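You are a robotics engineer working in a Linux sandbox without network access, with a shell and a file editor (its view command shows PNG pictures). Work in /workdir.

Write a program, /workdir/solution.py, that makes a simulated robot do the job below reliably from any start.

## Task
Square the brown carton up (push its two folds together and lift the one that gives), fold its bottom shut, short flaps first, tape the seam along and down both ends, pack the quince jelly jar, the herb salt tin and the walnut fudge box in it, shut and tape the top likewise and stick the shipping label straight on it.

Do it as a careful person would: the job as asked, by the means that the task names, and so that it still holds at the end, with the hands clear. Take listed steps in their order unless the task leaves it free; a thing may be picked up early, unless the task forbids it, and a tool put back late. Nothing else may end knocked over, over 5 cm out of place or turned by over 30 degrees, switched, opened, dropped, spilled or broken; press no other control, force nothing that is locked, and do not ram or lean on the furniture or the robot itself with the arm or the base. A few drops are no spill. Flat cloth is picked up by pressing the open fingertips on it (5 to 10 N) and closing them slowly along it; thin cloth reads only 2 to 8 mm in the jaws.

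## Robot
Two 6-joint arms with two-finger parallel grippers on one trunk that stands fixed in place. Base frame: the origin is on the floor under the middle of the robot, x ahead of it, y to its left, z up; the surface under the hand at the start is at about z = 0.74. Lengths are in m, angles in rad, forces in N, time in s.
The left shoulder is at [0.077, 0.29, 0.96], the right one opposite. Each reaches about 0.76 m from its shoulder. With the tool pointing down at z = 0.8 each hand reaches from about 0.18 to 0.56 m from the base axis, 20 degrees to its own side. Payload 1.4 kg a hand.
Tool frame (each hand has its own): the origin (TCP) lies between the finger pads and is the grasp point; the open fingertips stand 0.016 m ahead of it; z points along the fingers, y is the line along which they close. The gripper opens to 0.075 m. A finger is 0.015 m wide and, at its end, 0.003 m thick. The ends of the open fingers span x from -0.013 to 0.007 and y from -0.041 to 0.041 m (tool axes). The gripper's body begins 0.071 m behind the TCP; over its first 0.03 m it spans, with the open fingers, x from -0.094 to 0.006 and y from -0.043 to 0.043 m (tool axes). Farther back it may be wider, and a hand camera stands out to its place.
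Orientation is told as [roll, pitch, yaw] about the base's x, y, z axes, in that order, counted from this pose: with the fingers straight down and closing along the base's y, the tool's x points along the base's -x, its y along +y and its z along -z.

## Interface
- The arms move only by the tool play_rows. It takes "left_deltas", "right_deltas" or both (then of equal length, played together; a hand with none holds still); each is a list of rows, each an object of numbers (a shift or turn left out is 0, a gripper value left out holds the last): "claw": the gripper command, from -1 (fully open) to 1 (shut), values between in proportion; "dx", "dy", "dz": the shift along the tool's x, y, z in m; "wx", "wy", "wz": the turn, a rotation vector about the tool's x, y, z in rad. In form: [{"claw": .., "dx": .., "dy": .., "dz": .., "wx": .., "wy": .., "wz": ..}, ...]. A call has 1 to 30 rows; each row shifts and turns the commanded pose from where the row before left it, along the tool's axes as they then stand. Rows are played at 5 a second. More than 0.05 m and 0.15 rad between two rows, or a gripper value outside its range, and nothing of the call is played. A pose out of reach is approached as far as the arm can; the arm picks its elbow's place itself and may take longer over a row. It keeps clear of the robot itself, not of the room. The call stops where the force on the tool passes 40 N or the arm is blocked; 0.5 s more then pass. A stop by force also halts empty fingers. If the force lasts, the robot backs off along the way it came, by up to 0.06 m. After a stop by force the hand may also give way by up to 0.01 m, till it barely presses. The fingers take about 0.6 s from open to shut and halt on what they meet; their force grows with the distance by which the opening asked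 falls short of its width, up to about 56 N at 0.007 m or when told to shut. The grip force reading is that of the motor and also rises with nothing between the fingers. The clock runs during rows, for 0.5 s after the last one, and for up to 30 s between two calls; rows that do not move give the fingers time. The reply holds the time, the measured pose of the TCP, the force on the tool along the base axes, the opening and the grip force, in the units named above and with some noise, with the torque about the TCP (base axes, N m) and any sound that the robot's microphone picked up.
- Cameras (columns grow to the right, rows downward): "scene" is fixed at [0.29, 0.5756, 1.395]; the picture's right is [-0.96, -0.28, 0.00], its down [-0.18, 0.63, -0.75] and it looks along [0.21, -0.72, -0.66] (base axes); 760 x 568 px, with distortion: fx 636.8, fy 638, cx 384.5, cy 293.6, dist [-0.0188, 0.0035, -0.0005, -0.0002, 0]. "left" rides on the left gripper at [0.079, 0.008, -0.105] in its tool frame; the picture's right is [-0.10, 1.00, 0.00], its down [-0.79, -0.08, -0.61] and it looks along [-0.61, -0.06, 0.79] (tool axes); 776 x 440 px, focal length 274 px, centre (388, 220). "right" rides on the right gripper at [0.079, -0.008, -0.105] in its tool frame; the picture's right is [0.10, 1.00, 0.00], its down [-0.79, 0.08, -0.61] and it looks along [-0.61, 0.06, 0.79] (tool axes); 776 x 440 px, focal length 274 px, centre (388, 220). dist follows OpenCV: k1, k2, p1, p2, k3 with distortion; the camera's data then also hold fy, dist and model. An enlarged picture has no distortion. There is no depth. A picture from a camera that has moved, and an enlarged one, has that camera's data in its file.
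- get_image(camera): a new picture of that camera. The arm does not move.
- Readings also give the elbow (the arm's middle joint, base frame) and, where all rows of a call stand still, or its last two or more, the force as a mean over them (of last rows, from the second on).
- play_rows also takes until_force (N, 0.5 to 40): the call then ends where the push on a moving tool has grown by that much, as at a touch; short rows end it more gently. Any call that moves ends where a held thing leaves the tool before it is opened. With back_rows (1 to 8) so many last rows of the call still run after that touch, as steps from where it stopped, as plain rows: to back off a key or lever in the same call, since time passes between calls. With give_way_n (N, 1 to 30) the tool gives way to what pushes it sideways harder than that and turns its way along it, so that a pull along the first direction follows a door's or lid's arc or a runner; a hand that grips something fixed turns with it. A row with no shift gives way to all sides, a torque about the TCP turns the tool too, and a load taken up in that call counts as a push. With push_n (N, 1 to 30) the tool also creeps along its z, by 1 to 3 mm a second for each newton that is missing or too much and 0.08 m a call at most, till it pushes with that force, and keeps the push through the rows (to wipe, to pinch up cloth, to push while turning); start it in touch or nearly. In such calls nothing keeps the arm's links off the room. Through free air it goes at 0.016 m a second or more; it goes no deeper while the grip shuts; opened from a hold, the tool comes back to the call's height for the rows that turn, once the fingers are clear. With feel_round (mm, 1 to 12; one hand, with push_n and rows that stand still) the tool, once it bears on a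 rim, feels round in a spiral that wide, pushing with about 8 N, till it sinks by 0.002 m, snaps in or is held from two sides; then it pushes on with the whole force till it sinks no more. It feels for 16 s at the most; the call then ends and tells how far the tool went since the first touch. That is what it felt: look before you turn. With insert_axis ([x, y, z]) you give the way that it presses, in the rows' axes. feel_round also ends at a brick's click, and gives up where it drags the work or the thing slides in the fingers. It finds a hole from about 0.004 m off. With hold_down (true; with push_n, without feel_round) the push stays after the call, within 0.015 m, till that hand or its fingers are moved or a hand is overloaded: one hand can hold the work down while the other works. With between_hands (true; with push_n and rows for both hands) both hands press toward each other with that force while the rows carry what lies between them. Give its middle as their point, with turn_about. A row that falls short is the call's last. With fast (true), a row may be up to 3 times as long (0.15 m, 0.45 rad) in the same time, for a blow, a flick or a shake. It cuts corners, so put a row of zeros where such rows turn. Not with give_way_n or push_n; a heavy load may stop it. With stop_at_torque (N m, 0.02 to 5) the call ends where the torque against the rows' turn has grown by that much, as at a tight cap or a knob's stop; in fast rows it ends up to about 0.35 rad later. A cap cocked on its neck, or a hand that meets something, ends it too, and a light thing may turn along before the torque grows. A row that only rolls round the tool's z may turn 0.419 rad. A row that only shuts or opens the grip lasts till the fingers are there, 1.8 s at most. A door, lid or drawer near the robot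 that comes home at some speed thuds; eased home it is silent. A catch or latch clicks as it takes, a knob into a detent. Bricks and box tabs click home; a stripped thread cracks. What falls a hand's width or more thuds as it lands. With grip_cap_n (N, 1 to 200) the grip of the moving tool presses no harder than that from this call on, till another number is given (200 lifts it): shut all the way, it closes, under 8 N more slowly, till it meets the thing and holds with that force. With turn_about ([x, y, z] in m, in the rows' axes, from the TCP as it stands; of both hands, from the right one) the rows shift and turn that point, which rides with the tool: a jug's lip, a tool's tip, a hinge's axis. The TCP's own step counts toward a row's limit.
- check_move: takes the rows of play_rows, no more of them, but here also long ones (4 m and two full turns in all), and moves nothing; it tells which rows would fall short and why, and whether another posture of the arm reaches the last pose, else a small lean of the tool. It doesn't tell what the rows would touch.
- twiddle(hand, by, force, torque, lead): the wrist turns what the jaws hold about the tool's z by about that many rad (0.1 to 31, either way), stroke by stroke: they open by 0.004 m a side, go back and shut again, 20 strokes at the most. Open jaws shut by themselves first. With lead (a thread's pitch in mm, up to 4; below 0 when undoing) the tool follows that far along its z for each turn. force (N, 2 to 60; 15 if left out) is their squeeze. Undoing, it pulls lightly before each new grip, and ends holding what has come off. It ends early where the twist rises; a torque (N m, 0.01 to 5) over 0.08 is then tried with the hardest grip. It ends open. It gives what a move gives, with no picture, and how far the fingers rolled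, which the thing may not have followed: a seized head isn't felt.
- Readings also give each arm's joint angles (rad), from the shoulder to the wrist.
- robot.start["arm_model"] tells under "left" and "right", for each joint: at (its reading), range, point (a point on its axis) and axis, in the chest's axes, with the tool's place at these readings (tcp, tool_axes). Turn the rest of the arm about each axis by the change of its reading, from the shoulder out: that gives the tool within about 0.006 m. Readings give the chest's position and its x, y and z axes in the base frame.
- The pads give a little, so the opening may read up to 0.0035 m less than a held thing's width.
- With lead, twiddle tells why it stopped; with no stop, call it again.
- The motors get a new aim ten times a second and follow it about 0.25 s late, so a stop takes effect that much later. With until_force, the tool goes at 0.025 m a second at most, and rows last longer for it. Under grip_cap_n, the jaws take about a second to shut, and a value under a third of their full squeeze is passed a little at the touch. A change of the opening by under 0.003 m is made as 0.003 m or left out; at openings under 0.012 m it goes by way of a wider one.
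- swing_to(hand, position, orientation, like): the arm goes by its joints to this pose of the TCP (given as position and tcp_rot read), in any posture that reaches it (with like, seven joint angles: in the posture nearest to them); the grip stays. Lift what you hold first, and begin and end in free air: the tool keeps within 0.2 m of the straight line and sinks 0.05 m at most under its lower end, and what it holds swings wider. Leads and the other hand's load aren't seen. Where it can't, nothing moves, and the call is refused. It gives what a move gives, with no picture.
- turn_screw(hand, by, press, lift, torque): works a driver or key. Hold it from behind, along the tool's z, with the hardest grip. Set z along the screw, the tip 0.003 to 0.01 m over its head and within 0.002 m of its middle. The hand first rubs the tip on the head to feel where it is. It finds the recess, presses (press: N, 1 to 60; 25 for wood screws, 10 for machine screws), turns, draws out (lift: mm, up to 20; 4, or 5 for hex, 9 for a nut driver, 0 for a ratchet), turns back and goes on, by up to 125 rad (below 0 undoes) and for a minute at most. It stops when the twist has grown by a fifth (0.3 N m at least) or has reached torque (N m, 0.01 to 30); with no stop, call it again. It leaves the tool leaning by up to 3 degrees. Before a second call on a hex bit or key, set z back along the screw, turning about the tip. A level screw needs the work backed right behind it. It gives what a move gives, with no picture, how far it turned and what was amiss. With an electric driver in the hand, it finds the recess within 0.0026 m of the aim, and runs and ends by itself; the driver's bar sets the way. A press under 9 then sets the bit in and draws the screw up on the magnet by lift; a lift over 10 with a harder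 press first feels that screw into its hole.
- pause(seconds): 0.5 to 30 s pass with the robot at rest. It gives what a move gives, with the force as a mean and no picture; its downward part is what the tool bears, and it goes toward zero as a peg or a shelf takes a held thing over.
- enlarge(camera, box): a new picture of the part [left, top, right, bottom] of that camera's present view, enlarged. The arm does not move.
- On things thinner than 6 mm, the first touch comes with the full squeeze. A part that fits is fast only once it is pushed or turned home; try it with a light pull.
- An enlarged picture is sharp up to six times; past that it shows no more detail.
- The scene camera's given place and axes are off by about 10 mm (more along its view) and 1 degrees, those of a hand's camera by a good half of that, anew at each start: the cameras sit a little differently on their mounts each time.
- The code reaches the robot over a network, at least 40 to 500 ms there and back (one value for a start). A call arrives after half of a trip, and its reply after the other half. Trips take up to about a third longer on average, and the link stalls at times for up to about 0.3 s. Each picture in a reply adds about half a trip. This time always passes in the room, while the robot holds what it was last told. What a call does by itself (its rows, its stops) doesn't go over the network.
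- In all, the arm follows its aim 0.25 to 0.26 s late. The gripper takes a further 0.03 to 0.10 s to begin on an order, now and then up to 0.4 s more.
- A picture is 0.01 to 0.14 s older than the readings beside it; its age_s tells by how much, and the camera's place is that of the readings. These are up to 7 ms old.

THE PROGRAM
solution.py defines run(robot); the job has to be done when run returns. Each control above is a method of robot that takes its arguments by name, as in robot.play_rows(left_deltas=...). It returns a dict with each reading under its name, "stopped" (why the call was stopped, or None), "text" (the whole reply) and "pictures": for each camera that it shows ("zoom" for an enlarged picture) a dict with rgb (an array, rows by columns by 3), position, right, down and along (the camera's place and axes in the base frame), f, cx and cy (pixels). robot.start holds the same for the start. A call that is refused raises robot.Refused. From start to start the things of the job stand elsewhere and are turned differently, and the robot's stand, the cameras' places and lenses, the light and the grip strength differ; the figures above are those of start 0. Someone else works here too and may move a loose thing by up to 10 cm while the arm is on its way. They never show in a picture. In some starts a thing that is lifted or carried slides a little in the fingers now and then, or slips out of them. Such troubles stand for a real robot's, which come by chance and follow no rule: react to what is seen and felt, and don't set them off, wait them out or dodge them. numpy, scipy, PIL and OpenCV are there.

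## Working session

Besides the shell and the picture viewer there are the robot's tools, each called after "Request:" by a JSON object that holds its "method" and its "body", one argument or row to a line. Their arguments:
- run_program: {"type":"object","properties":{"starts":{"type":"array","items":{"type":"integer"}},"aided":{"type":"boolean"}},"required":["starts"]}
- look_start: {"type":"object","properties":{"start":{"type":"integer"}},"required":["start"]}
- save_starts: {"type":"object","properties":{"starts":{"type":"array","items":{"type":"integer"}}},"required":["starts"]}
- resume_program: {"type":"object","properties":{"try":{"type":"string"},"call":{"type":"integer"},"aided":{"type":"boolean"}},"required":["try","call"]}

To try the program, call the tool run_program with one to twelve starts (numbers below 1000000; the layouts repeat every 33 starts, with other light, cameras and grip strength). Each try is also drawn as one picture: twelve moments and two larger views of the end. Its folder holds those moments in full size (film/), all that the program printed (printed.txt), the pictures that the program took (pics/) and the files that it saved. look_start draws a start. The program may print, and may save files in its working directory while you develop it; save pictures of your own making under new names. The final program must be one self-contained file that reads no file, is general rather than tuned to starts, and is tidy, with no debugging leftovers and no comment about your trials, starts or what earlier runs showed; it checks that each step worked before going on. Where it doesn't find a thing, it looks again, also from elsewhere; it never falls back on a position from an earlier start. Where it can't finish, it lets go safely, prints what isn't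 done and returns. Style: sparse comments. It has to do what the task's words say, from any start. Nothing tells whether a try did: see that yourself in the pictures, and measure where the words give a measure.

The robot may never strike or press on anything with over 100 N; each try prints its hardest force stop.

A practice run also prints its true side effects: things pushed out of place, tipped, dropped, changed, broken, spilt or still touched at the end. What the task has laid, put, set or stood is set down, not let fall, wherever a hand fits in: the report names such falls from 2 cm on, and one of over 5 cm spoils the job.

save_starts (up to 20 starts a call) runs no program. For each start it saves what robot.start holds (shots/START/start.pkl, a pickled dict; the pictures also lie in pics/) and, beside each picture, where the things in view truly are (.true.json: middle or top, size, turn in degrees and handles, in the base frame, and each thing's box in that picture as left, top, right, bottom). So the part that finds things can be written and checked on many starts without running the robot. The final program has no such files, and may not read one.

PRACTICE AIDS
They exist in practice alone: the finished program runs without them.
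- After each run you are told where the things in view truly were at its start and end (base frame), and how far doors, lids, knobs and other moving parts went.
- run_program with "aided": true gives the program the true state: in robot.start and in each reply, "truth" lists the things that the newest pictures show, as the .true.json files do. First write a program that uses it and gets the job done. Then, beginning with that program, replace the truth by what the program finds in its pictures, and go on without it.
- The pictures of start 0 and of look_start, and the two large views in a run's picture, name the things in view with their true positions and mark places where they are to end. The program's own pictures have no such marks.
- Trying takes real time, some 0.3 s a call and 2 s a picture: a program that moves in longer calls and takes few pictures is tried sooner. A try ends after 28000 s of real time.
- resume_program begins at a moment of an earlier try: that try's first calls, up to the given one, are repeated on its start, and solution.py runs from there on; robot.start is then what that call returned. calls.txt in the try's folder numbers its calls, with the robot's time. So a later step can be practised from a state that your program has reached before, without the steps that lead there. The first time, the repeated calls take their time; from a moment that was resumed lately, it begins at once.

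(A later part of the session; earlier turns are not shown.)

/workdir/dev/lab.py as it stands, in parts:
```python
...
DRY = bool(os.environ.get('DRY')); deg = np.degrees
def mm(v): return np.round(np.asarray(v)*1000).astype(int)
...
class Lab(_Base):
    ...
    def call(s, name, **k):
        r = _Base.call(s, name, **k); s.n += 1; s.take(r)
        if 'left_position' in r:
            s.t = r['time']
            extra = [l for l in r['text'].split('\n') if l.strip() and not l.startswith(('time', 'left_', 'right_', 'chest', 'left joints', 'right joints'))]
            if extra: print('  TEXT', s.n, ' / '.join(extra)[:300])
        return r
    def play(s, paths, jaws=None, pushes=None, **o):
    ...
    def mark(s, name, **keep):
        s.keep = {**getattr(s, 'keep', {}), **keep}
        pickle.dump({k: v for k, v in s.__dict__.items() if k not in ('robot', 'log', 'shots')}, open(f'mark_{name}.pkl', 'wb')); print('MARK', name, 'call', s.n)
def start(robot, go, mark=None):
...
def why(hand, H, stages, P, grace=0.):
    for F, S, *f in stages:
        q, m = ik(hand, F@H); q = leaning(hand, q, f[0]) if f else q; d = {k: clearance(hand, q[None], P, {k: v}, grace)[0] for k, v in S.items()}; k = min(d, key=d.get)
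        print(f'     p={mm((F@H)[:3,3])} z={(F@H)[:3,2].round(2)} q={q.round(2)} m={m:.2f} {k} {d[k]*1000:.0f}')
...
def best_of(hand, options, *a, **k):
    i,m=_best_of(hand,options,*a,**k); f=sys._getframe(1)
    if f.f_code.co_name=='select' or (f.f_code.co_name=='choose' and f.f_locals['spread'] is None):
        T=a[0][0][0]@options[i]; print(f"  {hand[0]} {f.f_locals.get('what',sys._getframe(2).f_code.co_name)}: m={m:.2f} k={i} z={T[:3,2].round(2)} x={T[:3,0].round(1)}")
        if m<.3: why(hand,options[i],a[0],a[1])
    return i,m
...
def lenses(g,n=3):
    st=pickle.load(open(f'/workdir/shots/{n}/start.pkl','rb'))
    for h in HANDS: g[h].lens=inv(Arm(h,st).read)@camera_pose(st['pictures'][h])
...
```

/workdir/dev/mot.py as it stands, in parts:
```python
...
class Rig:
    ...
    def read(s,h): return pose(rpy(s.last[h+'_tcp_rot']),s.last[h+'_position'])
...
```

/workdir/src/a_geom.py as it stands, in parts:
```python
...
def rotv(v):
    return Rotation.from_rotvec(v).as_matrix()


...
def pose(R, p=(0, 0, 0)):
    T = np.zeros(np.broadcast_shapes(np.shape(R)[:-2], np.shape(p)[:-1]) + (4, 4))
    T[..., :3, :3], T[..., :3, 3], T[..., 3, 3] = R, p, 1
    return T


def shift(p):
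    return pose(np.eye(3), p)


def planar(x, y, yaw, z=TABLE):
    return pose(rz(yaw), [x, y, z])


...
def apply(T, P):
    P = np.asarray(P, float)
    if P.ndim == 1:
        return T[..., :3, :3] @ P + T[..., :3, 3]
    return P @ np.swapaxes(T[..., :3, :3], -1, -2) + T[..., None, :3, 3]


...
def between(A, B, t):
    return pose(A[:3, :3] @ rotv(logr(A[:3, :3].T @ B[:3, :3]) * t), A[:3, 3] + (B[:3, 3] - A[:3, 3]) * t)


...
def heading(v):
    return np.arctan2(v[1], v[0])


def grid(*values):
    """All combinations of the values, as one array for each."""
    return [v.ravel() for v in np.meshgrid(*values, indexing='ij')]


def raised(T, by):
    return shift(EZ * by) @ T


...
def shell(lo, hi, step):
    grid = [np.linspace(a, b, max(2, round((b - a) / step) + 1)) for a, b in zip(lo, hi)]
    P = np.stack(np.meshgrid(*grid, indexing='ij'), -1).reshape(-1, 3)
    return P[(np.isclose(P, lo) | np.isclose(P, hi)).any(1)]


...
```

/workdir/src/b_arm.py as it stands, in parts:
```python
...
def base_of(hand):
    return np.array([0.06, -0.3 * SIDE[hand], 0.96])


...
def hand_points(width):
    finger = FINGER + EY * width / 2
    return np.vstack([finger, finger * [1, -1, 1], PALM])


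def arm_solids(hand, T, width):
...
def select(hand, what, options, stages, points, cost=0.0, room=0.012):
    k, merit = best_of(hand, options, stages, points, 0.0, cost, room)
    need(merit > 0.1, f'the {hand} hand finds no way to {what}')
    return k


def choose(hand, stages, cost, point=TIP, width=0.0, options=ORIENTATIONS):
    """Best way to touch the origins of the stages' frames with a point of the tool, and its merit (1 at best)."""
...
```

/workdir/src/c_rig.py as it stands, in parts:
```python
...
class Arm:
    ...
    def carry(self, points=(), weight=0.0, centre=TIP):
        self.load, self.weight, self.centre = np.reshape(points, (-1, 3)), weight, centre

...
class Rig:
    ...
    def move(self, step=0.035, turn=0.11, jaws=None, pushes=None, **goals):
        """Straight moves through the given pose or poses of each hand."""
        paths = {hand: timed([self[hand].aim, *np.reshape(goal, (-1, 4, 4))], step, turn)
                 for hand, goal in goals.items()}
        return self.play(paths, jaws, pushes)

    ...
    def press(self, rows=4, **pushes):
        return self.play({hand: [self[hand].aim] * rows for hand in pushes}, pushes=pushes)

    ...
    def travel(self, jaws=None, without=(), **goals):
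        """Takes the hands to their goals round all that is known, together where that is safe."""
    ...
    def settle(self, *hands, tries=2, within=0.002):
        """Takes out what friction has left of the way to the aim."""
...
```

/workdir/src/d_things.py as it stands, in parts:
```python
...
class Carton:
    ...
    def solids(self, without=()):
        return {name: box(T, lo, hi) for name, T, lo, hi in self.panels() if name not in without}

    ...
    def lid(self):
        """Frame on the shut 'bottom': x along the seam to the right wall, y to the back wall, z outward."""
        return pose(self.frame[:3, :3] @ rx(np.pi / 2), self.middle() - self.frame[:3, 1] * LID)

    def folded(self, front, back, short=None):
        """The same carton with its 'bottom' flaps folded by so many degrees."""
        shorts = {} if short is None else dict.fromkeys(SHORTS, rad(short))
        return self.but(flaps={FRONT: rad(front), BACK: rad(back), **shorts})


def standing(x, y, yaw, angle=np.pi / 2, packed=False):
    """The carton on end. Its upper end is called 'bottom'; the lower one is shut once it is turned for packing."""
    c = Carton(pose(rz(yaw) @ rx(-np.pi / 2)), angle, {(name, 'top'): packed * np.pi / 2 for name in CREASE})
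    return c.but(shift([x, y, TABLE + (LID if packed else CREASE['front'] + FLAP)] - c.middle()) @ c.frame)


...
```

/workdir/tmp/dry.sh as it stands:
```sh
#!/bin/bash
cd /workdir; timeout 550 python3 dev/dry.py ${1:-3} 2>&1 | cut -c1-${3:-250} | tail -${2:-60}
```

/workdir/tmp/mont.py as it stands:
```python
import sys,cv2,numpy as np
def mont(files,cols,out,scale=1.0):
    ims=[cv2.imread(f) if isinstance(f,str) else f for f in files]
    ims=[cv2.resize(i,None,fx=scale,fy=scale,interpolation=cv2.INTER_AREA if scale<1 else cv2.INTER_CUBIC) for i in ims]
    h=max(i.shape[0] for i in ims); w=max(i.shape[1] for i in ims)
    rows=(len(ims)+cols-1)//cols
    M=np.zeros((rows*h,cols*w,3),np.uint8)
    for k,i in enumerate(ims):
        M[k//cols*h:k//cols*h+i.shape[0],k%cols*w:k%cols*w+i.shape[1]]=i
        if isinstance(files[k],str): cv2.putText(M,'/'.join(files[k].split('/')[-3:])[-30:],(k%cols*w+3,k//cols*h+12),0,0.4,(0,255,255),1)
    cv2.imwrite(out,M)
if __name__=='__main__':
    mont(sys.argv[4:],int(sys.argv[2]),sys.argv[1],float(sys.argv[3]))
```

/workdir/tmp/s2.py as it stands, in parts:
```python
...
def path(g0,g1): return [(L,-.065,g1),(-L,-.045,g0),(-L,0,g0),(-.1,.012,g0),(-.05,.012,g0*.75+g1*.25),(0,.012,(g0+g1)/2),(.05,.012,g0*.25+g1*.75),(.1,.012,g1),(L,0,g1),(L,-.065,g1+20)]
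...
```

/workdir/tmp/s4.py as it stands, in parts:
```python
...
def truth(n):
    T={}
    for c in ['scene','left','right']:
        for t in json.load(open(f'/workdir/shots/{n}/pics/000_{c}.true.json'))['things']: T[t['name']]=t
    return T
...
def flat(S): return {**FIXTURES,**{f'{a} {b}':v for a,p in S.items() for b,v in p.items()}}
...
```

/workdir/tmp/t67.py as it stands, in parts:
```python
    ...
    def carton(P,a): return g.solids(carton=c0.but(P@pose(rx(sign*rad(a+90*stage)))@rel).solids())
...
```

View /workdir/tmp/a.png

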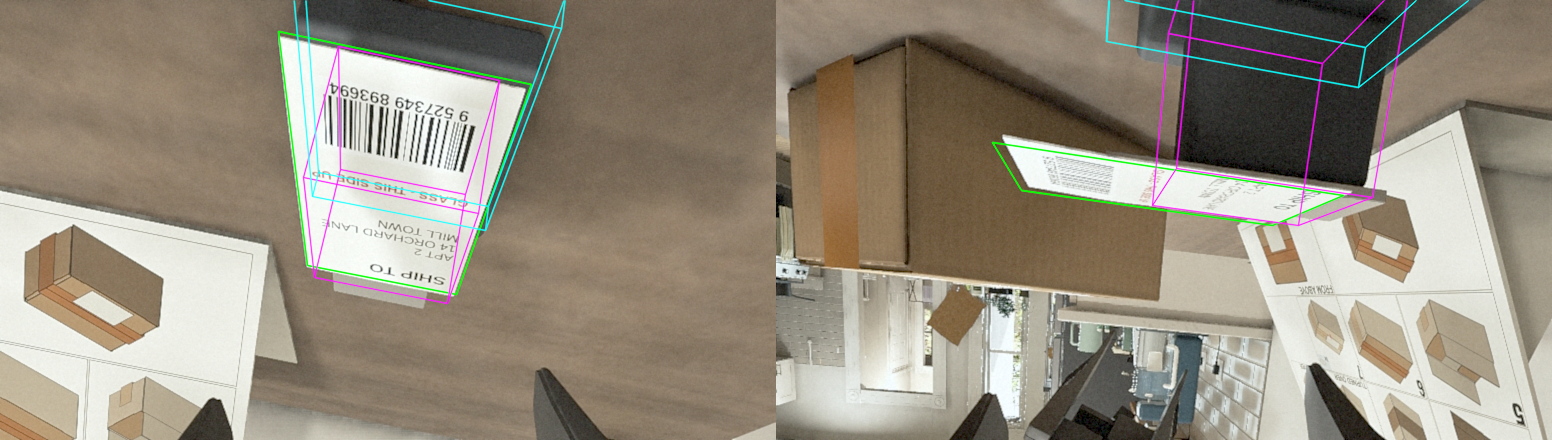

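```bash
cd /workdir; cat >> src/d_things.py <<'E'


LABEL, LABEL_HEIGHT = (0.1, 0.064), 0.075


def stand_solids(L):
    return {'post': box(L, [-.004, -.024, -LABEL_HEIGHT], [.07, .024, -.001]),
            'foot': box(L, [-.0225, -.045, -LABEL_HEIGHT], [.0825, .045, -.058])}
E
cat > tmp/t70.py <<'E'
import sys; sys.path[:0]=['/workdir/dev','/workdir/tmp']
from s4 import *
c=standing(*SPOT[True],packed=True).folded(90,90,90); lid=c.lid()
slant,side,roll,turn=grid(range(15,106,15),(-1,1),(-1,1),(0,180))
z=np.c_[np.cos(rad(slant)),-side*np.sin(rad(slant)),0*slant]; y=roll[:,None]*EZ
H=pose(np.stack([np.cross(y,z),y,z],-1),np.c_[0*slant-.03,side*.021,0*slant])@shift(-TIP)
for n in range(33):
    T=truth(n); t=T['shipping label']; L=planar(*t['centre'][:2],rad(t['yaw']+90),.815); S=flat({'c':c.solids(),'s':stand_solids(L)}); out=[]
    for h in HANDS:
        for k in range(len(H)):
            D=lid@pose(rz(rad(turn[k])))@shift([0,side[k]*.037,.008]); P=hand_points(.01); P=P[P[:,2]<-.012]
            i,m=best_of(h,H[k:k+1],[(L,S),(L@shift(-z[k]*.03),S),(raised(L,.02),S),(D,S)],P,0,0,.008)
            if m>.1: out.append((round(m,2),h[0],slant[k],side[k],roll[k],turn[k]))
    print(n,t['centre'][:2],t['yaw']+90,' '.join('%.2f%s:%d,%d,%d,%d'%o for o in sorted(out)[::-1][:5]))
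E
python tmp/t70.py
```

```text
0 [0.607, 0.147] 11.0 
1 [0.533, 0.115] 19.0 
2 [0.55, 0.042] 8.0 
3 [0.559, 0.05] 0.0 
4 [0.554, -0.035] 2.0 
5 [0.624, 0.106] -12.0 0.56l:60,1,-1,180 0.22l:45,1,-1,180
6 [0.625, 0.173] -14.0 0.22l:45,1,-1,180
7 [0.548, 0.061] -16.0 0.19l:60,1,-1,180
8 [0.598, 0.188] 17.0 
9 [0.557, 0.213] -37.0 
10 [0.543, 0.11] -20.0 0.13l:45,1,-1,180
11 [0.539, 0.139] -2.0 
12 [0.566, 0.074] -14.0 0.31l:60,1,-1,180
13 [0.547, 0.043] 9.0 
14 [0.593, 0.167] -9.0 0.36l:60,1,-1,180 0.22l:45,1,-1,180
15 [0.616, 0.069] -8.0 0.56l:60,1,-1,180 0.22l:45,1,-1,180
16 [0.553, 0.039] -19.0 0.19l:60,1,-1,180 0.17l:45,1,-1,180
17 [0.57, 0.093] 9.0 
18 [0.496, 0.036] -21.0 0.27l:60,1,-1,180
19 [0.564, 0.147] 9.0 
20 [0.553, 0.185] -28.0 
21 [0.565, 0.207] 3.0 0.14l:60,1,-1,180
22 [0.612, 0.091] -29.0 0.22l:45,1,-1,180
23 [0.681, 0.127] -32.0 
24 [0.685, -0.024] -66.0 
25 [0.598, 0.132] 37.0 
26 [0.574, 0.174] -13.0 0.22l:45,1,-1,180
27 [0.609, 0.2] 0.0 0.56l:60,1,-1,180
28 [0.566, 0.078] 10.0 
29 [0.546, 0.116] 2.0 
30 [0.63, 0.141] -21.0 0.22l:45,1,-1,180
31 [0.56, 0.026] -8.0 0.19l:60,1,-1,180
32 [0.646, 0.014] -14.0 0.56l:60,1,-1,180 0.22l:45,1,-1,180
```

```bash
cd /workdir; cat > tmp/t71.py <<'E'
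import sys; sys.path[:0]=['/workdir/dev','/workdir/tmp']
from s4 import *
for z in (.815,.835,.857):
  for p in (0,5,10,15,20,30):
    out=''
    for yaw in (0,45,65):
      ok=[]
      for r in np.arange(.2,.62,.01):
        R=rz(rad(yaw))@ry(rad(p))@np.c_[EY,EZ,EX]; T=pose(R,base_of('left')+[r,0,z-.96]+R@FLANGE-(R[:,2]*.18*EZ))
        if ik('left',T)[1]>.06: ok.append(r)
      out+=f'  yaw{yaw}: {min(ok,default=0):.2f}-{max(ok,default=0):.2f}'
    print(z,p,out)
E
python tmp/t71.py
```

```text
0.815 0   yaw0: 0.43-0.58  yaw45: 0.43-0.58  yaw65: 0.43-0.58
0.815 5   yaw0: 0.39-0.58  yaw45: 0.38-0.58  yaw65: 0.36-0.58
0.815 10   yaw0: 0.36-0.59  yaw45: 0.33-0.59  yaw65: 0.28-0.59
0.815 15   yaw0: 0.31-0.59  yaw45: 0.28-0.59  yaw65: 0.22-0.58
0.815 20   yaw0: 0.27-0.59  yaw45: 0.23-0.59  yaw65: 0.20-0.58
0.815 30   yaw0: 0.20-0.59  yaw45: 0.20-0.58  yaw65: 0.20-0.57
0.835 0   yaw0: 0.42-0.58  yaw45: 0.42-0.58  yaw65: 0.42-0.58
0.835 5   yaw0: 0.38-0.59  yaw45: 0.37-0.59  yaw65: 0.34-0.59
0.835 10   yaw0: 0.34-0.59  yaw45: 0.32-0.59  yaw65: 0.26-0.59
0.835 15   yaw0: 0.30-0.59  yaw45: 0.26-0.59  yaw65: 0.20-0.59
0.835 20   yaw0: 0.25-0.59  yaw45: 0.20-0.59  yaw65: 0.20-0.58
0.835 30   yaw0: 0.20-0.59  yaw45: 0.20-0.58  yaw65: 0.20-0.57
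0.857 0   yaw0: 0.41-0.59  yaw45: 0.41-0.59  yaw65: 0.41-0.59
0.857 5   yaw0: 0.37-0.59  yaw45: 0.35-0.59  yaw65: 0.33-0.59
0.857 10   yaw0: 0.32-0.59  yaw45: 0.29-0.59  yaw65: 0.24-0.59
0.857 15   yaw0: 0.27-0.60  yaw45: 0.23-0.59  yaw65: 0.20-0.59
0.857 20   yaw0: 0.21-0.59  yaw45: 0.20-0.59  yaw65: 0.20-0.58
0.857 30   yaw0: 0.20-0.59  yaw45: 0.20-0.58  yaw65: 0.20-0.57
```

```bash
cd /workdir; cat > src/l_label.py <<'E'
# ---------------------------------------------------------------- the label

def plan_label(rig, L, lid):
    """A pinch on the label's overhanging corner, how the label tips in it on the stand, and its place on the lid."""
    slant, side, roll, turn, first, last = grid(range(15, 76, 15), (-1, 1), (-1, 1), (0, 180), range(0, 31, 5),
                                                (5, 10, 15))
    ahead, up = np.c_[np.cos(rad(slant)), -side * np.sin(rad(slant)), 0 * slant], roll[:, None] * EZ
    tips = np.c_[0 * slant - 0.03, side * 0.02, 0 * slant]
    holds = pose(np.stack([np.cross(up, ahead), up, ahead], -1), tips) @ shift(-TIP)

    def tipped(pitch, across):
        corner = np.c_[0 * slant + LABEL[0] / 2, -side * across, 0 * slant]
        return shift(corner) @ pose(rotv(np.cross(EZ, ahead) * rad(pitch)[:, None])) @ shift(-corner)

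    taken = tipped(first, 0.02)
    places = pose(rz(rad(turn))) @ shift(side[:, None] * EY * 0.037)
    laid = places @ tipped(last, LABEL[1] / 2)
    meeting = pose((taken @ holds)[:, :3, :3], tips) @ shift(-TIP)
    options = np.array([meeting @ shift(-EZ * 0.035), meeting, taken @ holds, laid @ holds])
    points = hand_points(0.01)
    k = select('left', 'place the label', options, [(T, rig.solids()) for T in (L, L, L, lid)],
               points[points[:, 2] < -0.012], first * .012 + last * .015 + abs(slant - 60) * .003, 0.008)
    return holds[k], meeting[k], taken[k], places[k], laid[k]


def stick_label(rig):
    left, lid = rig['left'], rig.carton.lid()
    H, meeting, taken, place, laid = plan_label(rig, rig.places['label'], lid)
    rig.travel(left=rig.places['label'] @ meeting @ shift(-EZ * 0.04), jaws={'left': 0.035})
    L = rig.see_label()
    rig.move(left=L @ meeting, step=0.015)
    rig.settle('left')
    rig.debug('round')
    parts = np.linspace(0, 1, 7)
    rig.play({'left': [between(L @ meeting, L @ taken @ H, t) for t in parts] + [L @ taken @ H] * 2},
             {'left': 0.024 * (1 - parts)})
    rig.debug('pinched')
    rig.move(left=raised(left.aim, 0.025), step=0.008)
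    rig.debug('lifted')
    left.carry(apply(inv(H), shell([-.05, -.032, 0], [.05, .032, 0], .02)))
    rig.travel(left=raised(lid @ laid @ H, 0.03))
    rig.settle('left')
    rig.debug('over')
    rig.mark('over', H=H, place=place, laid=laid)
E
python3 - <<'E'
s=open('/workdir/dev/lab.py').read()
s=s.replace("T=a[0][0][0]@options[i];","T=a[0][0][0]@(options[i] if np.ndim(options)==3 else options[0,i]);").replace("if m<.3: why(","if m<.3 and np.ndim(options)==3: why(")
s+='''def _note_label(s,L): s.places['label']=L; s.things['stand']=stand_solids(L)
def _see_label(s):
    if not DRY:
        s.call('get_image',camera='left')
        for t in s.newest:
            if t['name']=='shipping label': s.note_label(planar(*t['centre'][:2],rad(t['yaw']+90),.815))
    return s.places['label']
Lab.note_label=_note_label; Lab.see_label=_see_label
'''
open('/workdir/dev/lab.py','w').write(s)
E
cat > tmp/t70.py <<'E'
import sys; sys.path[:0]=['/workdir/dev','/workdir/tmp']
from s4 import *
c=standing(*SPOT[True],packed=True).folded(90,90,90); lid=c.lid()
class G:
    def solids(s): return flat({'c':c.solids(),'s':stand_solids(L)})
for n in range(33):
    T=truth(n); t=T['shipping label']; L=planar(*t['centre'][:2],rad(t['yaw']+90),.815)
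    try: H,m,a,p,b=plan_label(G(),L,lid); print('     ',n,t['centre'][:2],t['yaw']+90,'slant',deg(heading(H[:3,2])).round(),'pitch',deg(np.arccos(a[2,2])).round(),deg(np.arccos(b[2,2])).round(),mm(p[:2,3]))
    except Failed as e: print(n,e)
E
python tmp/t70.py | paste - - | sed 's/l place the label://' | cut -c1-170
```

```text
   m=1.00 k=68 z=[ 0.9   0.44 -0.09] x=[-0.4  0.9 -0. ]	      0 [0.607, 0.147] 11.0 slant 15.0 pitch 5.0 15.0 [ 0 37]
   m=1.00 k=158 z=[ 0.96  0.07 -0.26] x=[-0.1  1.   0. ]	      1 [0.533, 0.115] 19.0 slant -15.0 pitch 15.0 15.0 [  0 -37]
   m=1.00 k=455 z=[ 0.75 -0.57 -0.34] x=[-0.6 -0.8  0. ]	      2 [0.55, 0.042] 8.0 slant -45.0 pitch 20.0 15.0 [  0 -37]
   m=1.00 k=452 z=[ 0.68 -0.68 -0.26] x=[-0.7 -0.7 -0. ]	      3 [0.559, 0.05] 0.0 slant -45.0 pitch 15.0 15.0 [  0 -37]
   m=1.00 k=452 z=[ 0.71 -0.66 -0.26] x=[-0.7 -0.7 -0. ]	      4 [0.554, -0.035] 2.0 slant -45.0 pitch 15.0 15.0 [  0 -37]
   m=1.00 k=446 z=[ 0.54 -0.84 -0.09] x=[-0.8 -0.5  0. ]	      5 [0.624, 0.106] -12.0 slant -45.0 pitch 5.0 15.0 [  0 -37]
   m=0.89 k=442 z=[ 0.52 -0.86  0.  ] x=[-0.9 -0.5  0. ]	      6 [0.625, 0.173] -14.0 slant -45.0 pitch 0.0 10.0 [  0 -37]
   m=1.00 k=449 z=[ 0.48 -0.86 -0.17] x=[-0.9 -0.5 -0. ]	      7 [0.548, 0.061] -16.0 slant -45.0 pitch 10.0 15.0 [  0 -37]
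   m=0.99 k=68 z=[ 0.84  0.53 -0.09] x=[-0.5  0.8 -0. ]	      8 [0.598, 0.188] 17.0 slant 15.0 pitch 5.0 15.0 [ 0 37]
   m=1.00 k=113 z=[ 0.61 -0.78 -0.17] x=[-0.8 -0.6  0. ]	      9 [0.557, 0.213] -37.0 slant -15.0 pitch 10.0 15.0 [  0 -37]
   m=0.89 k=445 z=[ 0.42 -0.9  -0.09] x=[-0.9 -0.4  0. ]	      10 [0.543, 0.11] -20.0 slant -45.0 pitch 5.0 10.0 [  0 -37]
   m=1.00 k=452 z=[ 0.66 -0.71 -0.26] x=[-0.7 -0.7 -0. ]	      11 [0.539, 0.139] -2.0 slant -45.0 pitch 15.0 15.0 [  0 -37]
   m=1.00 k=449 z=[ 0.51 -0.84 -0.17] x=[-0.9 -0.5 -0. ]	      12 [0.566, 0.074] -14.0 slant -45.0 pitch 10.0 15.0 [  0 -37]
   m=1.00 k=455 z=[ 0.76 -0.55 -0.34] x=[-0.6 -0.8  0. ]	      13 [0.547, 0.043] 9.0 slant -45.0 pitch 20.0 15.0 [  0 -37]
   m=1.00 k=446 z=[ 0.59 -0.81 -0.09] x=[-0.8 -0.6  0. ]	      14 [0.593, 0.167] -9.0 slant -45.0 pitch 5.0 15.0 [  0 -37]
   m=0.99 k=446 z=[ 0.6  -0.8  -0.09] x=[-0.8 -0.6  0. ]	      15 [0.616, 0.069] -8.0 slant -45.0 pitch 5.0 15.0 [  0 -37]
   m=0.89 k=445 z=[ 0.44 -0.9  -0.09] x=[-0.9 -0.4  0. ]	      16 [0.553, 0.039] -19.0 slant -45.0 pitch 5.0 10.0 [  0 -37]
   m=1.00 k=455 z=[ 0.76 -0.55 -0.34] x=[-0.6 -0.8  0. ]	      17 [0.57, 0.093] 9.0 slant -45.0 pitch 20.0 15.0 [  0 -37]
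   m=0.99 k=236 z=[ 0.98  0.16 -0.09] x=[-0.2  1.  -0. ]	      18 [0.496, 0.036] -21.0 slant 30.0 pitch 5.0 15.0 [ 0 37]
   m=1.00 k=68 z=[ 0.91  0.41 -0.09] x=[-0.4  0.9 -0. ]	      19 [0.564, 0.147] 9.0 slant 15.0 pitch 5.0 15.0 [ 0 37]
   m=1.00 k=113 z=[ 0.72 -0.67 -0.17] x=[-0.7 -0.7  0. ]	      20 [0.553, 0.185] -28.0 slant -15.0 pitch 10.0 15.0 [  0 -37]
   m=1.00 k=449 z=[ 0.73 -0.66 -0.17] x=[-0.7 -0.7 -0. ]	      21 [0.565, 0.207] 3.0 slant -45.0 pitch 10.0 15.0 [  0 -37]
   m=1.00 k=278 z=[ 0.51 -0.85 -0.09] x=[-0.9 -0.5 -0. ]	      22 [0.612, 0.091] -29.0 slant -30.0 pitch 5.0 15.0 [  0 -37]
   m=1.00 k=107 z=[ 0.68 -0.73  0.  ] x=[-0.7 -0.7  0. ]	      23 [0.681, 0.127] -32.0 slant -15.0 pitch 0.0 15.0 [  0 -37]
   m=1.00 k=23 z=[ 0.63 -0.78  0.  ] x=[-0.8 -0.6  0. ]	      24 [0.685, -0.024] -66.0 slant 15.0 pitch 0.0 15.0 [ 0 37]
   m=1.00 k=152 z=[ 0.92  0.37 -0.09] x=[-0.4  0.9  0. ]	      25 [0.598, 0.132] 37.0 slant -15.0 pitch 5.0 15.0 [  0 -37]
   m=0.89 k=445 z=[ 0.53 -0.84 -0.09] x=[-0.8 -0.5  0. ]	      26 [0.574, 0.174] -13.0 slant -45.0 pitch 5.0 10.0 [  0 -37]
   m=1.00 k=236 z=[ 0.86  0.5  -0.09] x=[-0.5  0.9 -0. ]	      27 [0.609, 0.2] 0.0 slant 30.0 pitch 5.0 15.0 [ 0 37]
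   m=1.00 k=455 z=[ 0.77 -0.54 -0.34] x=[-0.6 -0.8  0. ]	      28 [0.566, 0.078] 10.0 slant -45.0 pitch 20.0 15.0 [  0 -37]
   m=0.98 k=68 z=[ 0.95  0.29 -0.09] x=[-0.3  1.  -0. ]	      29 [0.546, 0.116] 2.0 slant 15.0 pitch 5.0 15.0 [ 0 37]
   m=1.00 k=278 z=[ 0.63 -0.77 -0.09] x=[-0.8 -0.6 -0. ]	      30 [0.63, 0.141] -21.0 slant -30.0 pitch 5.0 15.0 [  0 -37]
   m=0.89 k=448 z=[ 0.59 -0.79 -0.17] x=[-0.8 -0.6 -0. ]	      31 [0.56, 0.026] -8.0 slant -45.0 pitch 10.0 10.0 [  0 -37]
   m=1.00 k=443 z=[ 0.52 -0.86  0.  ] x=[-0.9 -0.5  0. ]	      32 [0.646, 0.014] -14.0 slant -45.0 pitch 0.0 15.0 [  0 -37]
```

```bash
cd /workdir; cat > solution.py <<'E'
import sys; sys.path.insert(0,'/workdir/dev')
from lab import *
def run(robot): start(robot,go,'/workdir/runs/069_start3/mark_taped.pkl')
def tell(g,tag):
    if DRY: return
    g.call('get_image',camera='left'); a=g['left']
    for t in g.newest:
        if 'label' in t['name']: print('   ',tag,t['name'],t['centre'],t['yaw'],t['tilt'],t['foot_top_z'],'in tool',mm(apply(inv(a.now()),t['centre'])),a.width,a.felt)
Lab.debug=tell
def go(g):
    lenses(g); g.note_label(planar(.559,.05,0,.815)); g.things.pop('label',0)
    stick_label(g); g.call('enlarge',camera='scene',box=[280,130,560,340])
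E
bash tmp/dry.sh 3 12 200
```

```text
  l place the label: m=1.00 k=452 z=[ 0.68 -0.68 -0.26] x=[-0.7 -0.7 -0. ]
MARK over call 396
dry ok 16.7
```

Request:
{"method": "resume_program", "body": {
  "try": "069_start3",
  "call": 387,
  "aided": true
}}

```text
start 3: the program ran to its end; ended at 710 s after 12 calls; force stops 0; side effects: parcel label is still touched; picture: runs/071_start3/film.png
truly, at the start (base frame, m): brown carton middle [0.445, -0.167, 0.742], turned -90.0 degrees; quince jelly jar middle [0.446, 0.01, 0.777], turned -90.0 degrees; brown carton inside top [0.398, -0.167, 0.816], turned -90.0 degrees; herb salt tin middle [0.446, 0.11, 0.77], turned -90.0 degrees; walnut fudge box middle [0.317, 0.093, 0.758], turned 64.0 degrees; shipping label middle [0.559, 0.05, 0.815], turned -90.0 degrees; brown carton left bottom flap middle [0.359, -0.135, 0.748], turned to 0.0 degrees (shut 90.0, open 0.0); brown carton front bottom flap middle [0.355, -0.167, 0.742], turned to 0.0 degrees (shut 90.0, open 0.0); brown carton left wall middle [0.445, -0.135, 0.748], turned to 2.0 degrees (shut 90.0, open 0.0); brown carton back bottom flap middle [0.355, -0.312, 0.751], turned to 0.0 degrees (shut 90.0, open 0.0); brown carton right bottom flap middle [0.359, -0.345, 0.744], turned to -0.0 degrees (shut 90.0, open 0.0); brown carton back wall middle [0.445, -0.312, 0.751], turned to 178.0 degrees (shut 90.0, open 0.0); brown carton left top flap middle [0.532, -0.135, 0.748], turned to 0.0 degrees (shut 90.0, open 0.0); brown carton front top flap middle [0.536, -0.167, 0.742], turned to 0.0 degrees (shut 90.0, open 0.0); brown carton right wall middle [0.445, -0.345, 0.744], turned to 2.0 degrees (shut 90.0, open 0.0); label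 stand middle [0.589, 0.05, 0.777], turned -90.0 degrees
truly, at the end (base frame, m): brown carton middle [0.412, -0.246, 0.795], turned 135.0 degrees; shipping label middle [0.493, -0.168, 0.887], turned -139.0 degrees; brown carton back top flap middle [0.489, -0.165, 0.848], turned to 90.3 degrees (shut 90.0, open 0.0); brown carton right top flap middle [0.415, -0.143, 0.844], turned to 90.0 degrees (shut 90.0, open 0.0); brown carton back wall middle [0.515, -0.139, 0.795], turned to 91.1 degrees (shut 90.0, open 0.0); brown carton front top flap middle [0.438, -0.22, 0.848], turned to 90.3 degrees (shut 90.0, open 0.0); brown carton left top flap middle [0.512, -0.243, 0.844], turned to 90.0 degrees (shut 90.0, open 0.0); brown carton right wall middle [0.388, -0.117, 0.795], turned to 88.9 degrees (shut 90.0, open 0.0); brown carton right bottom flap middle [0.415, -0.143, 0.745], turned to 89.7 degrees (shut 90.0, open 0.0); brown carton left wall middle [0.539, -0.268, 0.795], turned to 88.9 degrees (shut 90.0, open 0.0); brown carton front bottom flap middle [0.438, -0.22, 0.742], turned to 90.0 degrees (shut 90.0, open 0.0); label stand middle [0.588, 0.05, 0.777], turned -90.0 degrees; carton leaflet middle [0.805, -0.24, 0.873], turned -90.0 degrees; red tape gun middle [0.348, -0.667, 0.769], turned 27.0 degrees
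truly, parts that move: brown carton left bottom flap turns from 90 (shut) to 0 (open) degrees: 0 at the start, 0 to 0 on the way, 0 at the end; brown carton front bottom flap turns from 90 (shut) to 0 (open) degrees: 0 at the start, 0 to 90 on the way, 90 at the end; brown carton left wall turns from 90 (shut) to 0 (open) degrees: 2 at the start, 2 to 88.9 on the way, 88.9 at the end; brown carton back bottom flap turns from 90 (shut) to 0 (open) degrees: 0 at the start, 0 to 0 on the way, 0 at the end; brown carton right bottom flap turns from 90 (shut) to 0 (open) degrees: -0 at the start, -0 to 89.7 on the way, 89.7 at the end; brown carton back wall turns from 90 (shut) to 0 (open) degrees: 178 at the start, 91.1 to 178 on the way, 91.1 at the end; brown carton left top flap turns from 90 (shut) to 0 (open) degrees: 0 at the start, 0 to 90 on the way, 90 at the end; brown carton front top flap turns from 90 (shut) to 0 (open) degrees: 0 at the start, 0 to 90.3 on the way, 90.3 at the end
  l place the label: m=1.00 k=452 z=[ 0.68 -0.68 -0.26] x=[-0.7 -0.7 -0. ]
    round shipping label [0.559, 0.05, 0.815] -90.0 0 [0.814, 0.816] in tool [ -3 -10  49] 0.035 [-3.1  0.4  3.4]
    round label stand [0.589, 0.05, 0.777] -90.0 0 [0.74, 0.815] in tool [-24  21  79] 0.035 [-3.1  0.4  3.4]
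    pinched shipping label [0.562, 0.049, 0.828] -93.0 16 [0.813, 0.843] in tool [-6 -4 53] 0.0002 [ 2.3 -0.2 -3.7]
    pinched label stand [0.588, 0.05, 0.777] -90.0 0 [0.74, 0.815] in tool [-26  40  84] 0.0002 [ 2.3 -0.2 -3.7]
    lifted shipping label [0.559, 0.05, 0.844] -95.0 27 [0.82, 0.868] in tool [-6  6 52] 0.0002 [ 2.7  0.4 -3.4]
    lifted label stand [0.588, 0.05, 0.777] -90.0 0 [0.74, 0.815] in tool [-26  65  90] 0.0002 [ 2.7  0.4 -3.4]
    over shipping label [0.493, -0.169, 0.888] -139.0 26 [0.865, 0.912] in tool [-6  7 54] 0.0002 [-7.5  3.7  1.3]
    over label stand [0.588, 0.05, 0.777] -90.0 0 [0.74, 0.815] in tool [-103  172 -128] 0.0002 [-7.5  3.7  1.3]
MARK over call 398
```

```bash
cd /workdir; python tmp/mont.py tmp/a.png 2 0.9 $(ls runs/071_start3/pics/*left.png | tail -4 | sed -n '1p;2p;4p') $(ls runs/071_start3/pics/*zoom.png | tail -1)
```

```text
(no output)
```

View /workdir/tmp/a.png

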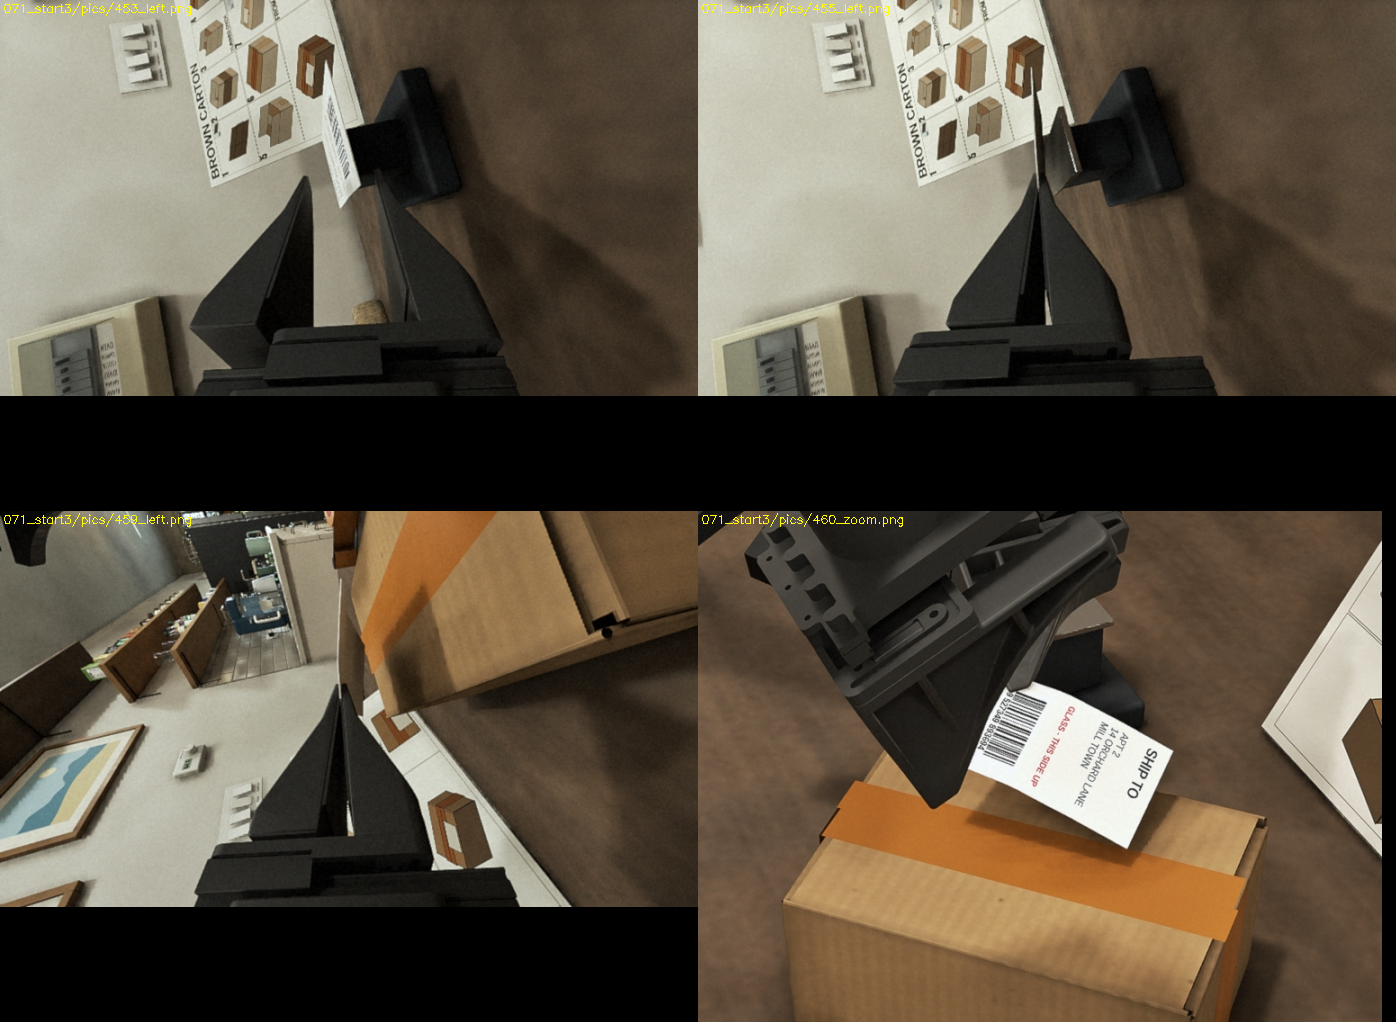

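```bash
cd /workdir; cat > solution.py <<'E'
import sys; sys.path.insert(0,'/workdir/dev')
from lab import *
def run(robot): start(robot,go,'/workdir/runs/071_start3/mark_over.pkl')
def tell(g,tag):
    if DRY: return
    g.call('enlarge',camera='scene',box=[330,150,510,285]); a=g['left']; lid=g.carton.lid()
    for t in g.newest:
        if t['name']=='shipping label': print('   ',tag,(apply(inv(lid),t['centre'])*1000).round(),t['yaw'],t['tilt'],t['foot_top_z'],a.width,'tips',*[mm(apply(inv(lid)@g[h].now(),TIP)) for h in HANDS])
def go(g):
    lid=g.carton.lid(); H,place,laid=(g.keep[k] for k in('H','place','laid')); L,R=g['left'],g['right']; D=lid@place
    low=pose((lid@laid@H)[:3,:3],apply(D@H,TIP)+EZ*.006)@shift(-TIP)
    P=D@shift([.025,-.003,0]); left=arm_solids('left',low,.01)
    K,m=choose('right',[(P,{**g.solids(),**left}),(raised(P,.04),{**g.solids(),**arm_solids('left',L.aim,.01)}),(D@shift([-.035,0,0]),g.solids())],lambda R:.5*np.arccos(-R[:,2,2]))
    L.carry(); g.move(left=raised(lid@laid@H,.012),step=.008); tell(g,'touch')
    g.move(left=lid@laid@H,step=.008); tell(g,'laid')
    g.move(left=low,step=.008); tell(g,'low')
    g.travel(right=raised(P@K,.04),jaws={'right':0}); g.move(right=raised(P@K,.003),step=.012); g.move(right=P@K,step=.005,pushes={'right':-EZ*5}); tell(g,'pressed')
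    g.play({'left':[low]*3},{'left':.008}); tell(g,'open'); g.move(left=raised(low,.002)@shift(-EZ*.04),step=.008); tell(g,'out'); g.travel(left=REST['left'])
    g.press(right=0*EZ); g.move(right=raised(P@K,.03)); tell(g,'free'); g.mark('free',K=K)
    for u,v in ((0,0),(-.035,0)):
        P=D@shift([u,v,0]); g.move(right=[raised(P@K,.03),raised(P@K,.003)],step=.015); g.move(right=P@K,step=.005,pushes={'right':-EZ*5}); g.press(right=0*EZ); g.move(right=raised(P@K,.03)); tell(g,'dab')
    g.travel(right=fk('right',np.array([.5,-.1,1.7,1.1,1.57,0]))); tell(g,'end')
E
bash tmp/dry.sh 3 12 200
```

```text
  CLOSE 404 {'r:(front, bottom)': 0}
  CLOSE 405 {'l:front': 2, 'l:(front, bottom)': 0, 'l:(right, bottom)': 3}
  CLOSE 406 {'l:front': 3, 'l:(front, bottom)': 0}
  CLOSE 408 {'r:(front, bottom)': 0}
MARK free call 409
  CLOSE 410 {'r:(front, bottom)': 2}
  CLOSE 411 {'r:(front, bottom)': 0}
  CLOSE 412 {'r:(front, bottom)': 0}
  CLOSE 414 {'r:(front, bottom)': 2}
  CLOSE 415 {'r:(front, bottom)': 0, 'r:(right, bottom)': 3}
  CLOSE 416 {'r:(front, bottom)': 0, 'r:(right, bottom)': 3}
dry ok 38.6
```

Request:
{"method": "resume_program", "body": {
  "try": "071_start3",
  "call": 398,
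  "aided": true
}}

```text
start 3: the program ran to its end; ended at 753 s after 30 calls; force stops 0; side effects: none; picture: runs/072_start3/film.png
truly, at the start (base frame, m): brown carton middle [0.445, -0.167, 0.742], turned -90.0 degrees; quince jelly jar middle [0.446, 0.01, 0.777], turned -90.0 degrees; brown carton inside top [0.398, -0.167, 0.816], turned -90.0 degrees; herb salt tin middle [0.446, 0.11, 0.77], turned -90.0 degrees; walnut fudge box middle [0.317, 0.093, 0.758], turned 64.0 degrees; shipping label middle [0.559, 0.05, 0.815], turned -90.0 degrees; brown carton left bottom flap middle [0.359, -0.135, 0.748], turned to 0.0 degrees (shut 90.0, open 0.0); brown carton front bottom flap middle [0.355, -0.167, 0.742], turned to 0.0 degrees (shut 90.0, open 0.0); brown carton left wall middle [0.445, -0.135, 0.748], turned to 2.0 degrees (shut 90.0, open 0.0); brown carton back bottom flap middle [0.355, -0.312, 0.751], turned to 0.0 degrees (shut 90.0, open 0.0); brown carton right bottom flap middle [0.359, -0.345, 0.744], turned to -0.0 degrees (shut 90.0, open 0.0); brown carton back wall middle [0.445, -0.312, 0.751], turned to 178.0 degrees (shut 90.0, open 0.0); brown carton left top flap middle [0.532, -0.135, 0.748], turned to 0.0 degrees (shut 90.0, open 0.0); brown carton front top flap middle [0.536, -0.167, 0.742], turned to 0.0 degrees (shut 90.0, open 0.0); brown carton right wall middle [0.445, -0.345, 0.744], turned to 2.0 degrees (shut 90.0, open 0.0); label stand middle [0.589, 0.05, 0.777], turned -90.0 degrees
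truly, at the end (base frame, m): brown carton middle [0.412, -0.246, 0.795], turned 135.0 degrees; shipping label middle [0.489, -0.172, 0.85], turned -137.0 degrees; brown carton right top flap middle [0.415, -0.143, 0.844], turned to 90.0 degrees (shut 90.0, open 0.0); brown carton front top flap middle [0.438, -0.22, 0.848], turned to 90.2 degrees (shut 90.0, open 0.0); brown carton back top flap middle [0.489, -0.165, 0.848], turned to 90.3 degrees (shut 90.0, open 0.0); brown carton right wall middle [0.388, -0.117, 0.795], turned to 88.9 degrees (shut 90.0, open 0.0); brown carton left top flap middle [0.512, -0.243, 0.844], turned to 90.0 degrees (shut 90.0, open 0.0); brown carton right bottom flap middle [0.415, -0.143, 0.745], turned to 89.7 degrees (shut 90.0, open 0.0); brown carton back wall middle [0.515, -0.139, 0.795], turned to 91.1 degrees (shut 90.0, open 0.0); brown carton front bottom flap middle [0.438, -0.22, 0.742], turned to 90.0 degrees (shut 90.0, open 0.0); brown carton left wall middle [0.539, -0.268, 0.795], turned to 88.9 degrees (shut 90.0, open 0.0); label stand middle [0.588, 0.05, 0.777], turned -90.0 degrees
truly, parts that move: brown carton left bottom flap turns from 90 (shut) to 0 (open) degrees: 0 at the start, 0 to 0 on the way, 0 at the end; brown carton front bottom flap turns from 90 (shut) to 0 (open) degrees: 0 at the start, 0 to 90 on the way, 90 at the end; brown carton left wall turns from 90 (shut) to 0 (open) degrees: 2 at the start, 2 to 88.9 on the way, 88.9 at the end; brown carton back bottom flap turns from 90 (shut) to 0 (open) degrees: 0 at the start, 0 to 0 on the way, 0 at the end; brown carton right bottom flap turns from 90 (shut) to 0 (open) degrees: -0 at the start, -0 to 89.7 on the way, 89.7 at the end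; brown carton back wall turns from 90 (shut) to 0 (open) degrees: 178 at the start, 91.1 to 178 on the way, 91.1 at the end; brown carton left top flap turns from 90 (shut) to 0 (open) degrees: 0 at the start, 0 to 90 on the way, 90 at the end; brown carton front top flap turns from 90 (shut) to 0 (open) degrees: 0 at the start, 0 to 90.3 on the way, 90.2 at the end
  r go: m=0.88 k=6 z=[ 0.03  0.08 -1.  ] x=[-0.   1.   0.1]
    touch [ -3. -36.  21.] -139.0 24 [0.849, 0.893] 0.0002 tips [ 29 -54  38] [ -8 147 173]
    laid [ -4. -33.  14.] -138.0 16 [0.849, 0.879] 0.0002 tips [ 30 -53  22] [ -8 147 173]
    low [ -3. -33.   6.] -137.0 3 [0.849, 0.863] 0.0002 tips [ 30 -56   6] [ -8 147 173]
    pressed [ -3. -33.   6.] -137.0 3 [0.849, 0.862] 0.0002 tips [ 30 -56   5] [-24 -31  -1]
    open [ -3. -33.   4.] -137.0 3 [0.849, 0.858] 0.0082 tips [ 31 -56   5] [-24 -31  -1]
    out [ -3. -33.   1.] -137.0 3 [0.849, 0.853] 0.0082 tips [ 58 -82  10] [-24 -31  -1]
    free [ -3. -33.   0.] -137.0 0 [0.849, 0.85] 0.0082 tips [ 417 -277  175] [-25 -34  25]
MARK free call 416
    dab [ -3. -33.   0.] -137.0 0 [0.849, 0.85] 0.0082 tips [ 417 -277  174] [  0 -38  27]
    dab [ -3. -33.   0.] -137.0 0 [0.849, 0.85] 0.0082 tips [ 418 -277  174] [ 34 -36  25]
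    end [ -3. -33.   0.] -137.0 0 [0.849, 0.85] 0.0082 tips [ 418 -277  174] [122  68 174]
```

```bash
cd /workdir; python tmp/mont.py tmp/a.png 3 0.66 $(ls runs/072_start3/pics/*zoom.png | tail -10 | sed -n '1p;3p;4p;5p;7p;10p')
```

```text
(no output)
```

View /workdir/tmp/a.png

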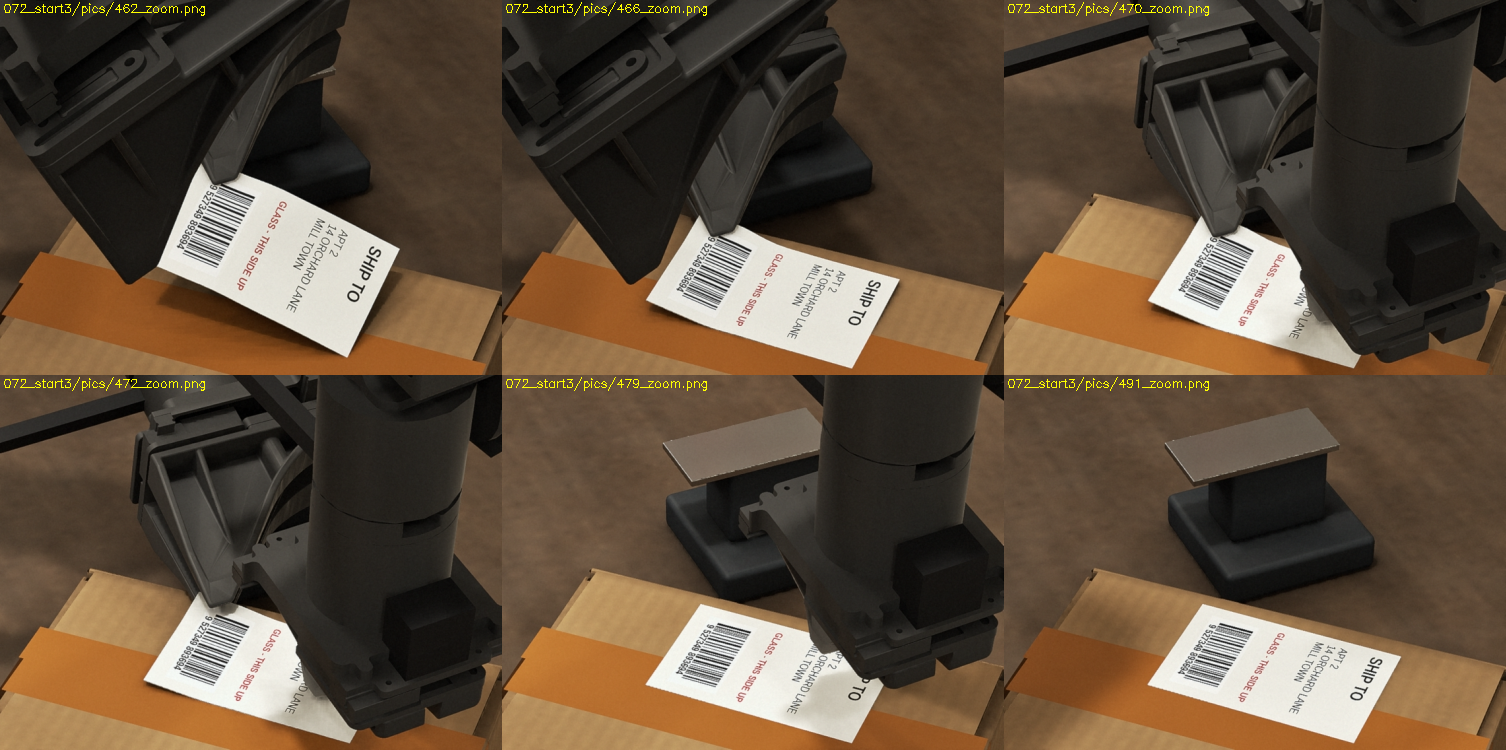

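```bash
cd /workdir
cat > solution.py <<'E'
import sys; sys.path.insert(0,'/workdir/dev')
from lab import *
def run(robot): start(robot,go,'/workdir/runs/071_start3/mark_over.pkl')
def tell(g,tag):
    if DRY: return
    g.call('enlarge',camera='scene',box=[330,150,510,285]); a=g['left']; lid=g.carton.lid()
    for t in g.newest:
        if t['name']=='shipping label': print('   ',tag,(apply(inv(lid),t['centre'])*1000).round(),t['yaw'],t['tilt'],t['foot_top_z'],a.width,'tips',*[mm(apply(inv(lid)@g[h].now(),TIP)) for h in HANDS])
def go(g):
    lid=g.carton.lid(); H,place,laid=(g.keep[k] for k in('H','place','laid')); L,R=g['left'],g['right']; D=lid@place
    low=pose((lid@laid@H)[:3,:3],apply(D@H,TIP)+EZ*.006)@shift(-TIP)
    P=D@shift([.025,-.003,0]); left=arm_solids('left',low,.01)
    K,m=choose('right',[(P,{**g.solids(),**left}),(raised(P,.04),{**g.solids(),**arm_solids('left',L.aim,.01)}),(D@shift([-.035,0,0]),g.solids())],lambda R:.5*np.arccos(-R[:,2,2]))
    def tug(tag):
        g.move(left=shift(lid[:3,0]*.01)@low,step=.005); tell(g,tag+' tug'); g.move(left=raised(low,.025),step=.008); tell(g,tag+' lift'); g.move(left=low,step=.008)
    L.carry(); g.move(left=[lid@laid@H,low],step=.008); tell(g,'low'); tug('unpressed')
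    g.travel(right=raised(P@K,.04),jaws={'right':0})
    for f in (2,5,9):
        g.move(right=raised(P@K,.003),step=.012); g.move(right=P@K,step=.005,pushes={'right':-EZ*f}); g.press(right=0*EZ); g.move(right=raised(P@K,.035)); tug(f'{f}N')
E
bash tmp/dry.sh 3 2 200
```

```text
  CLOSE 424 {'l:(front, bottom)': 3}
dry ok 46.79999999999999
```

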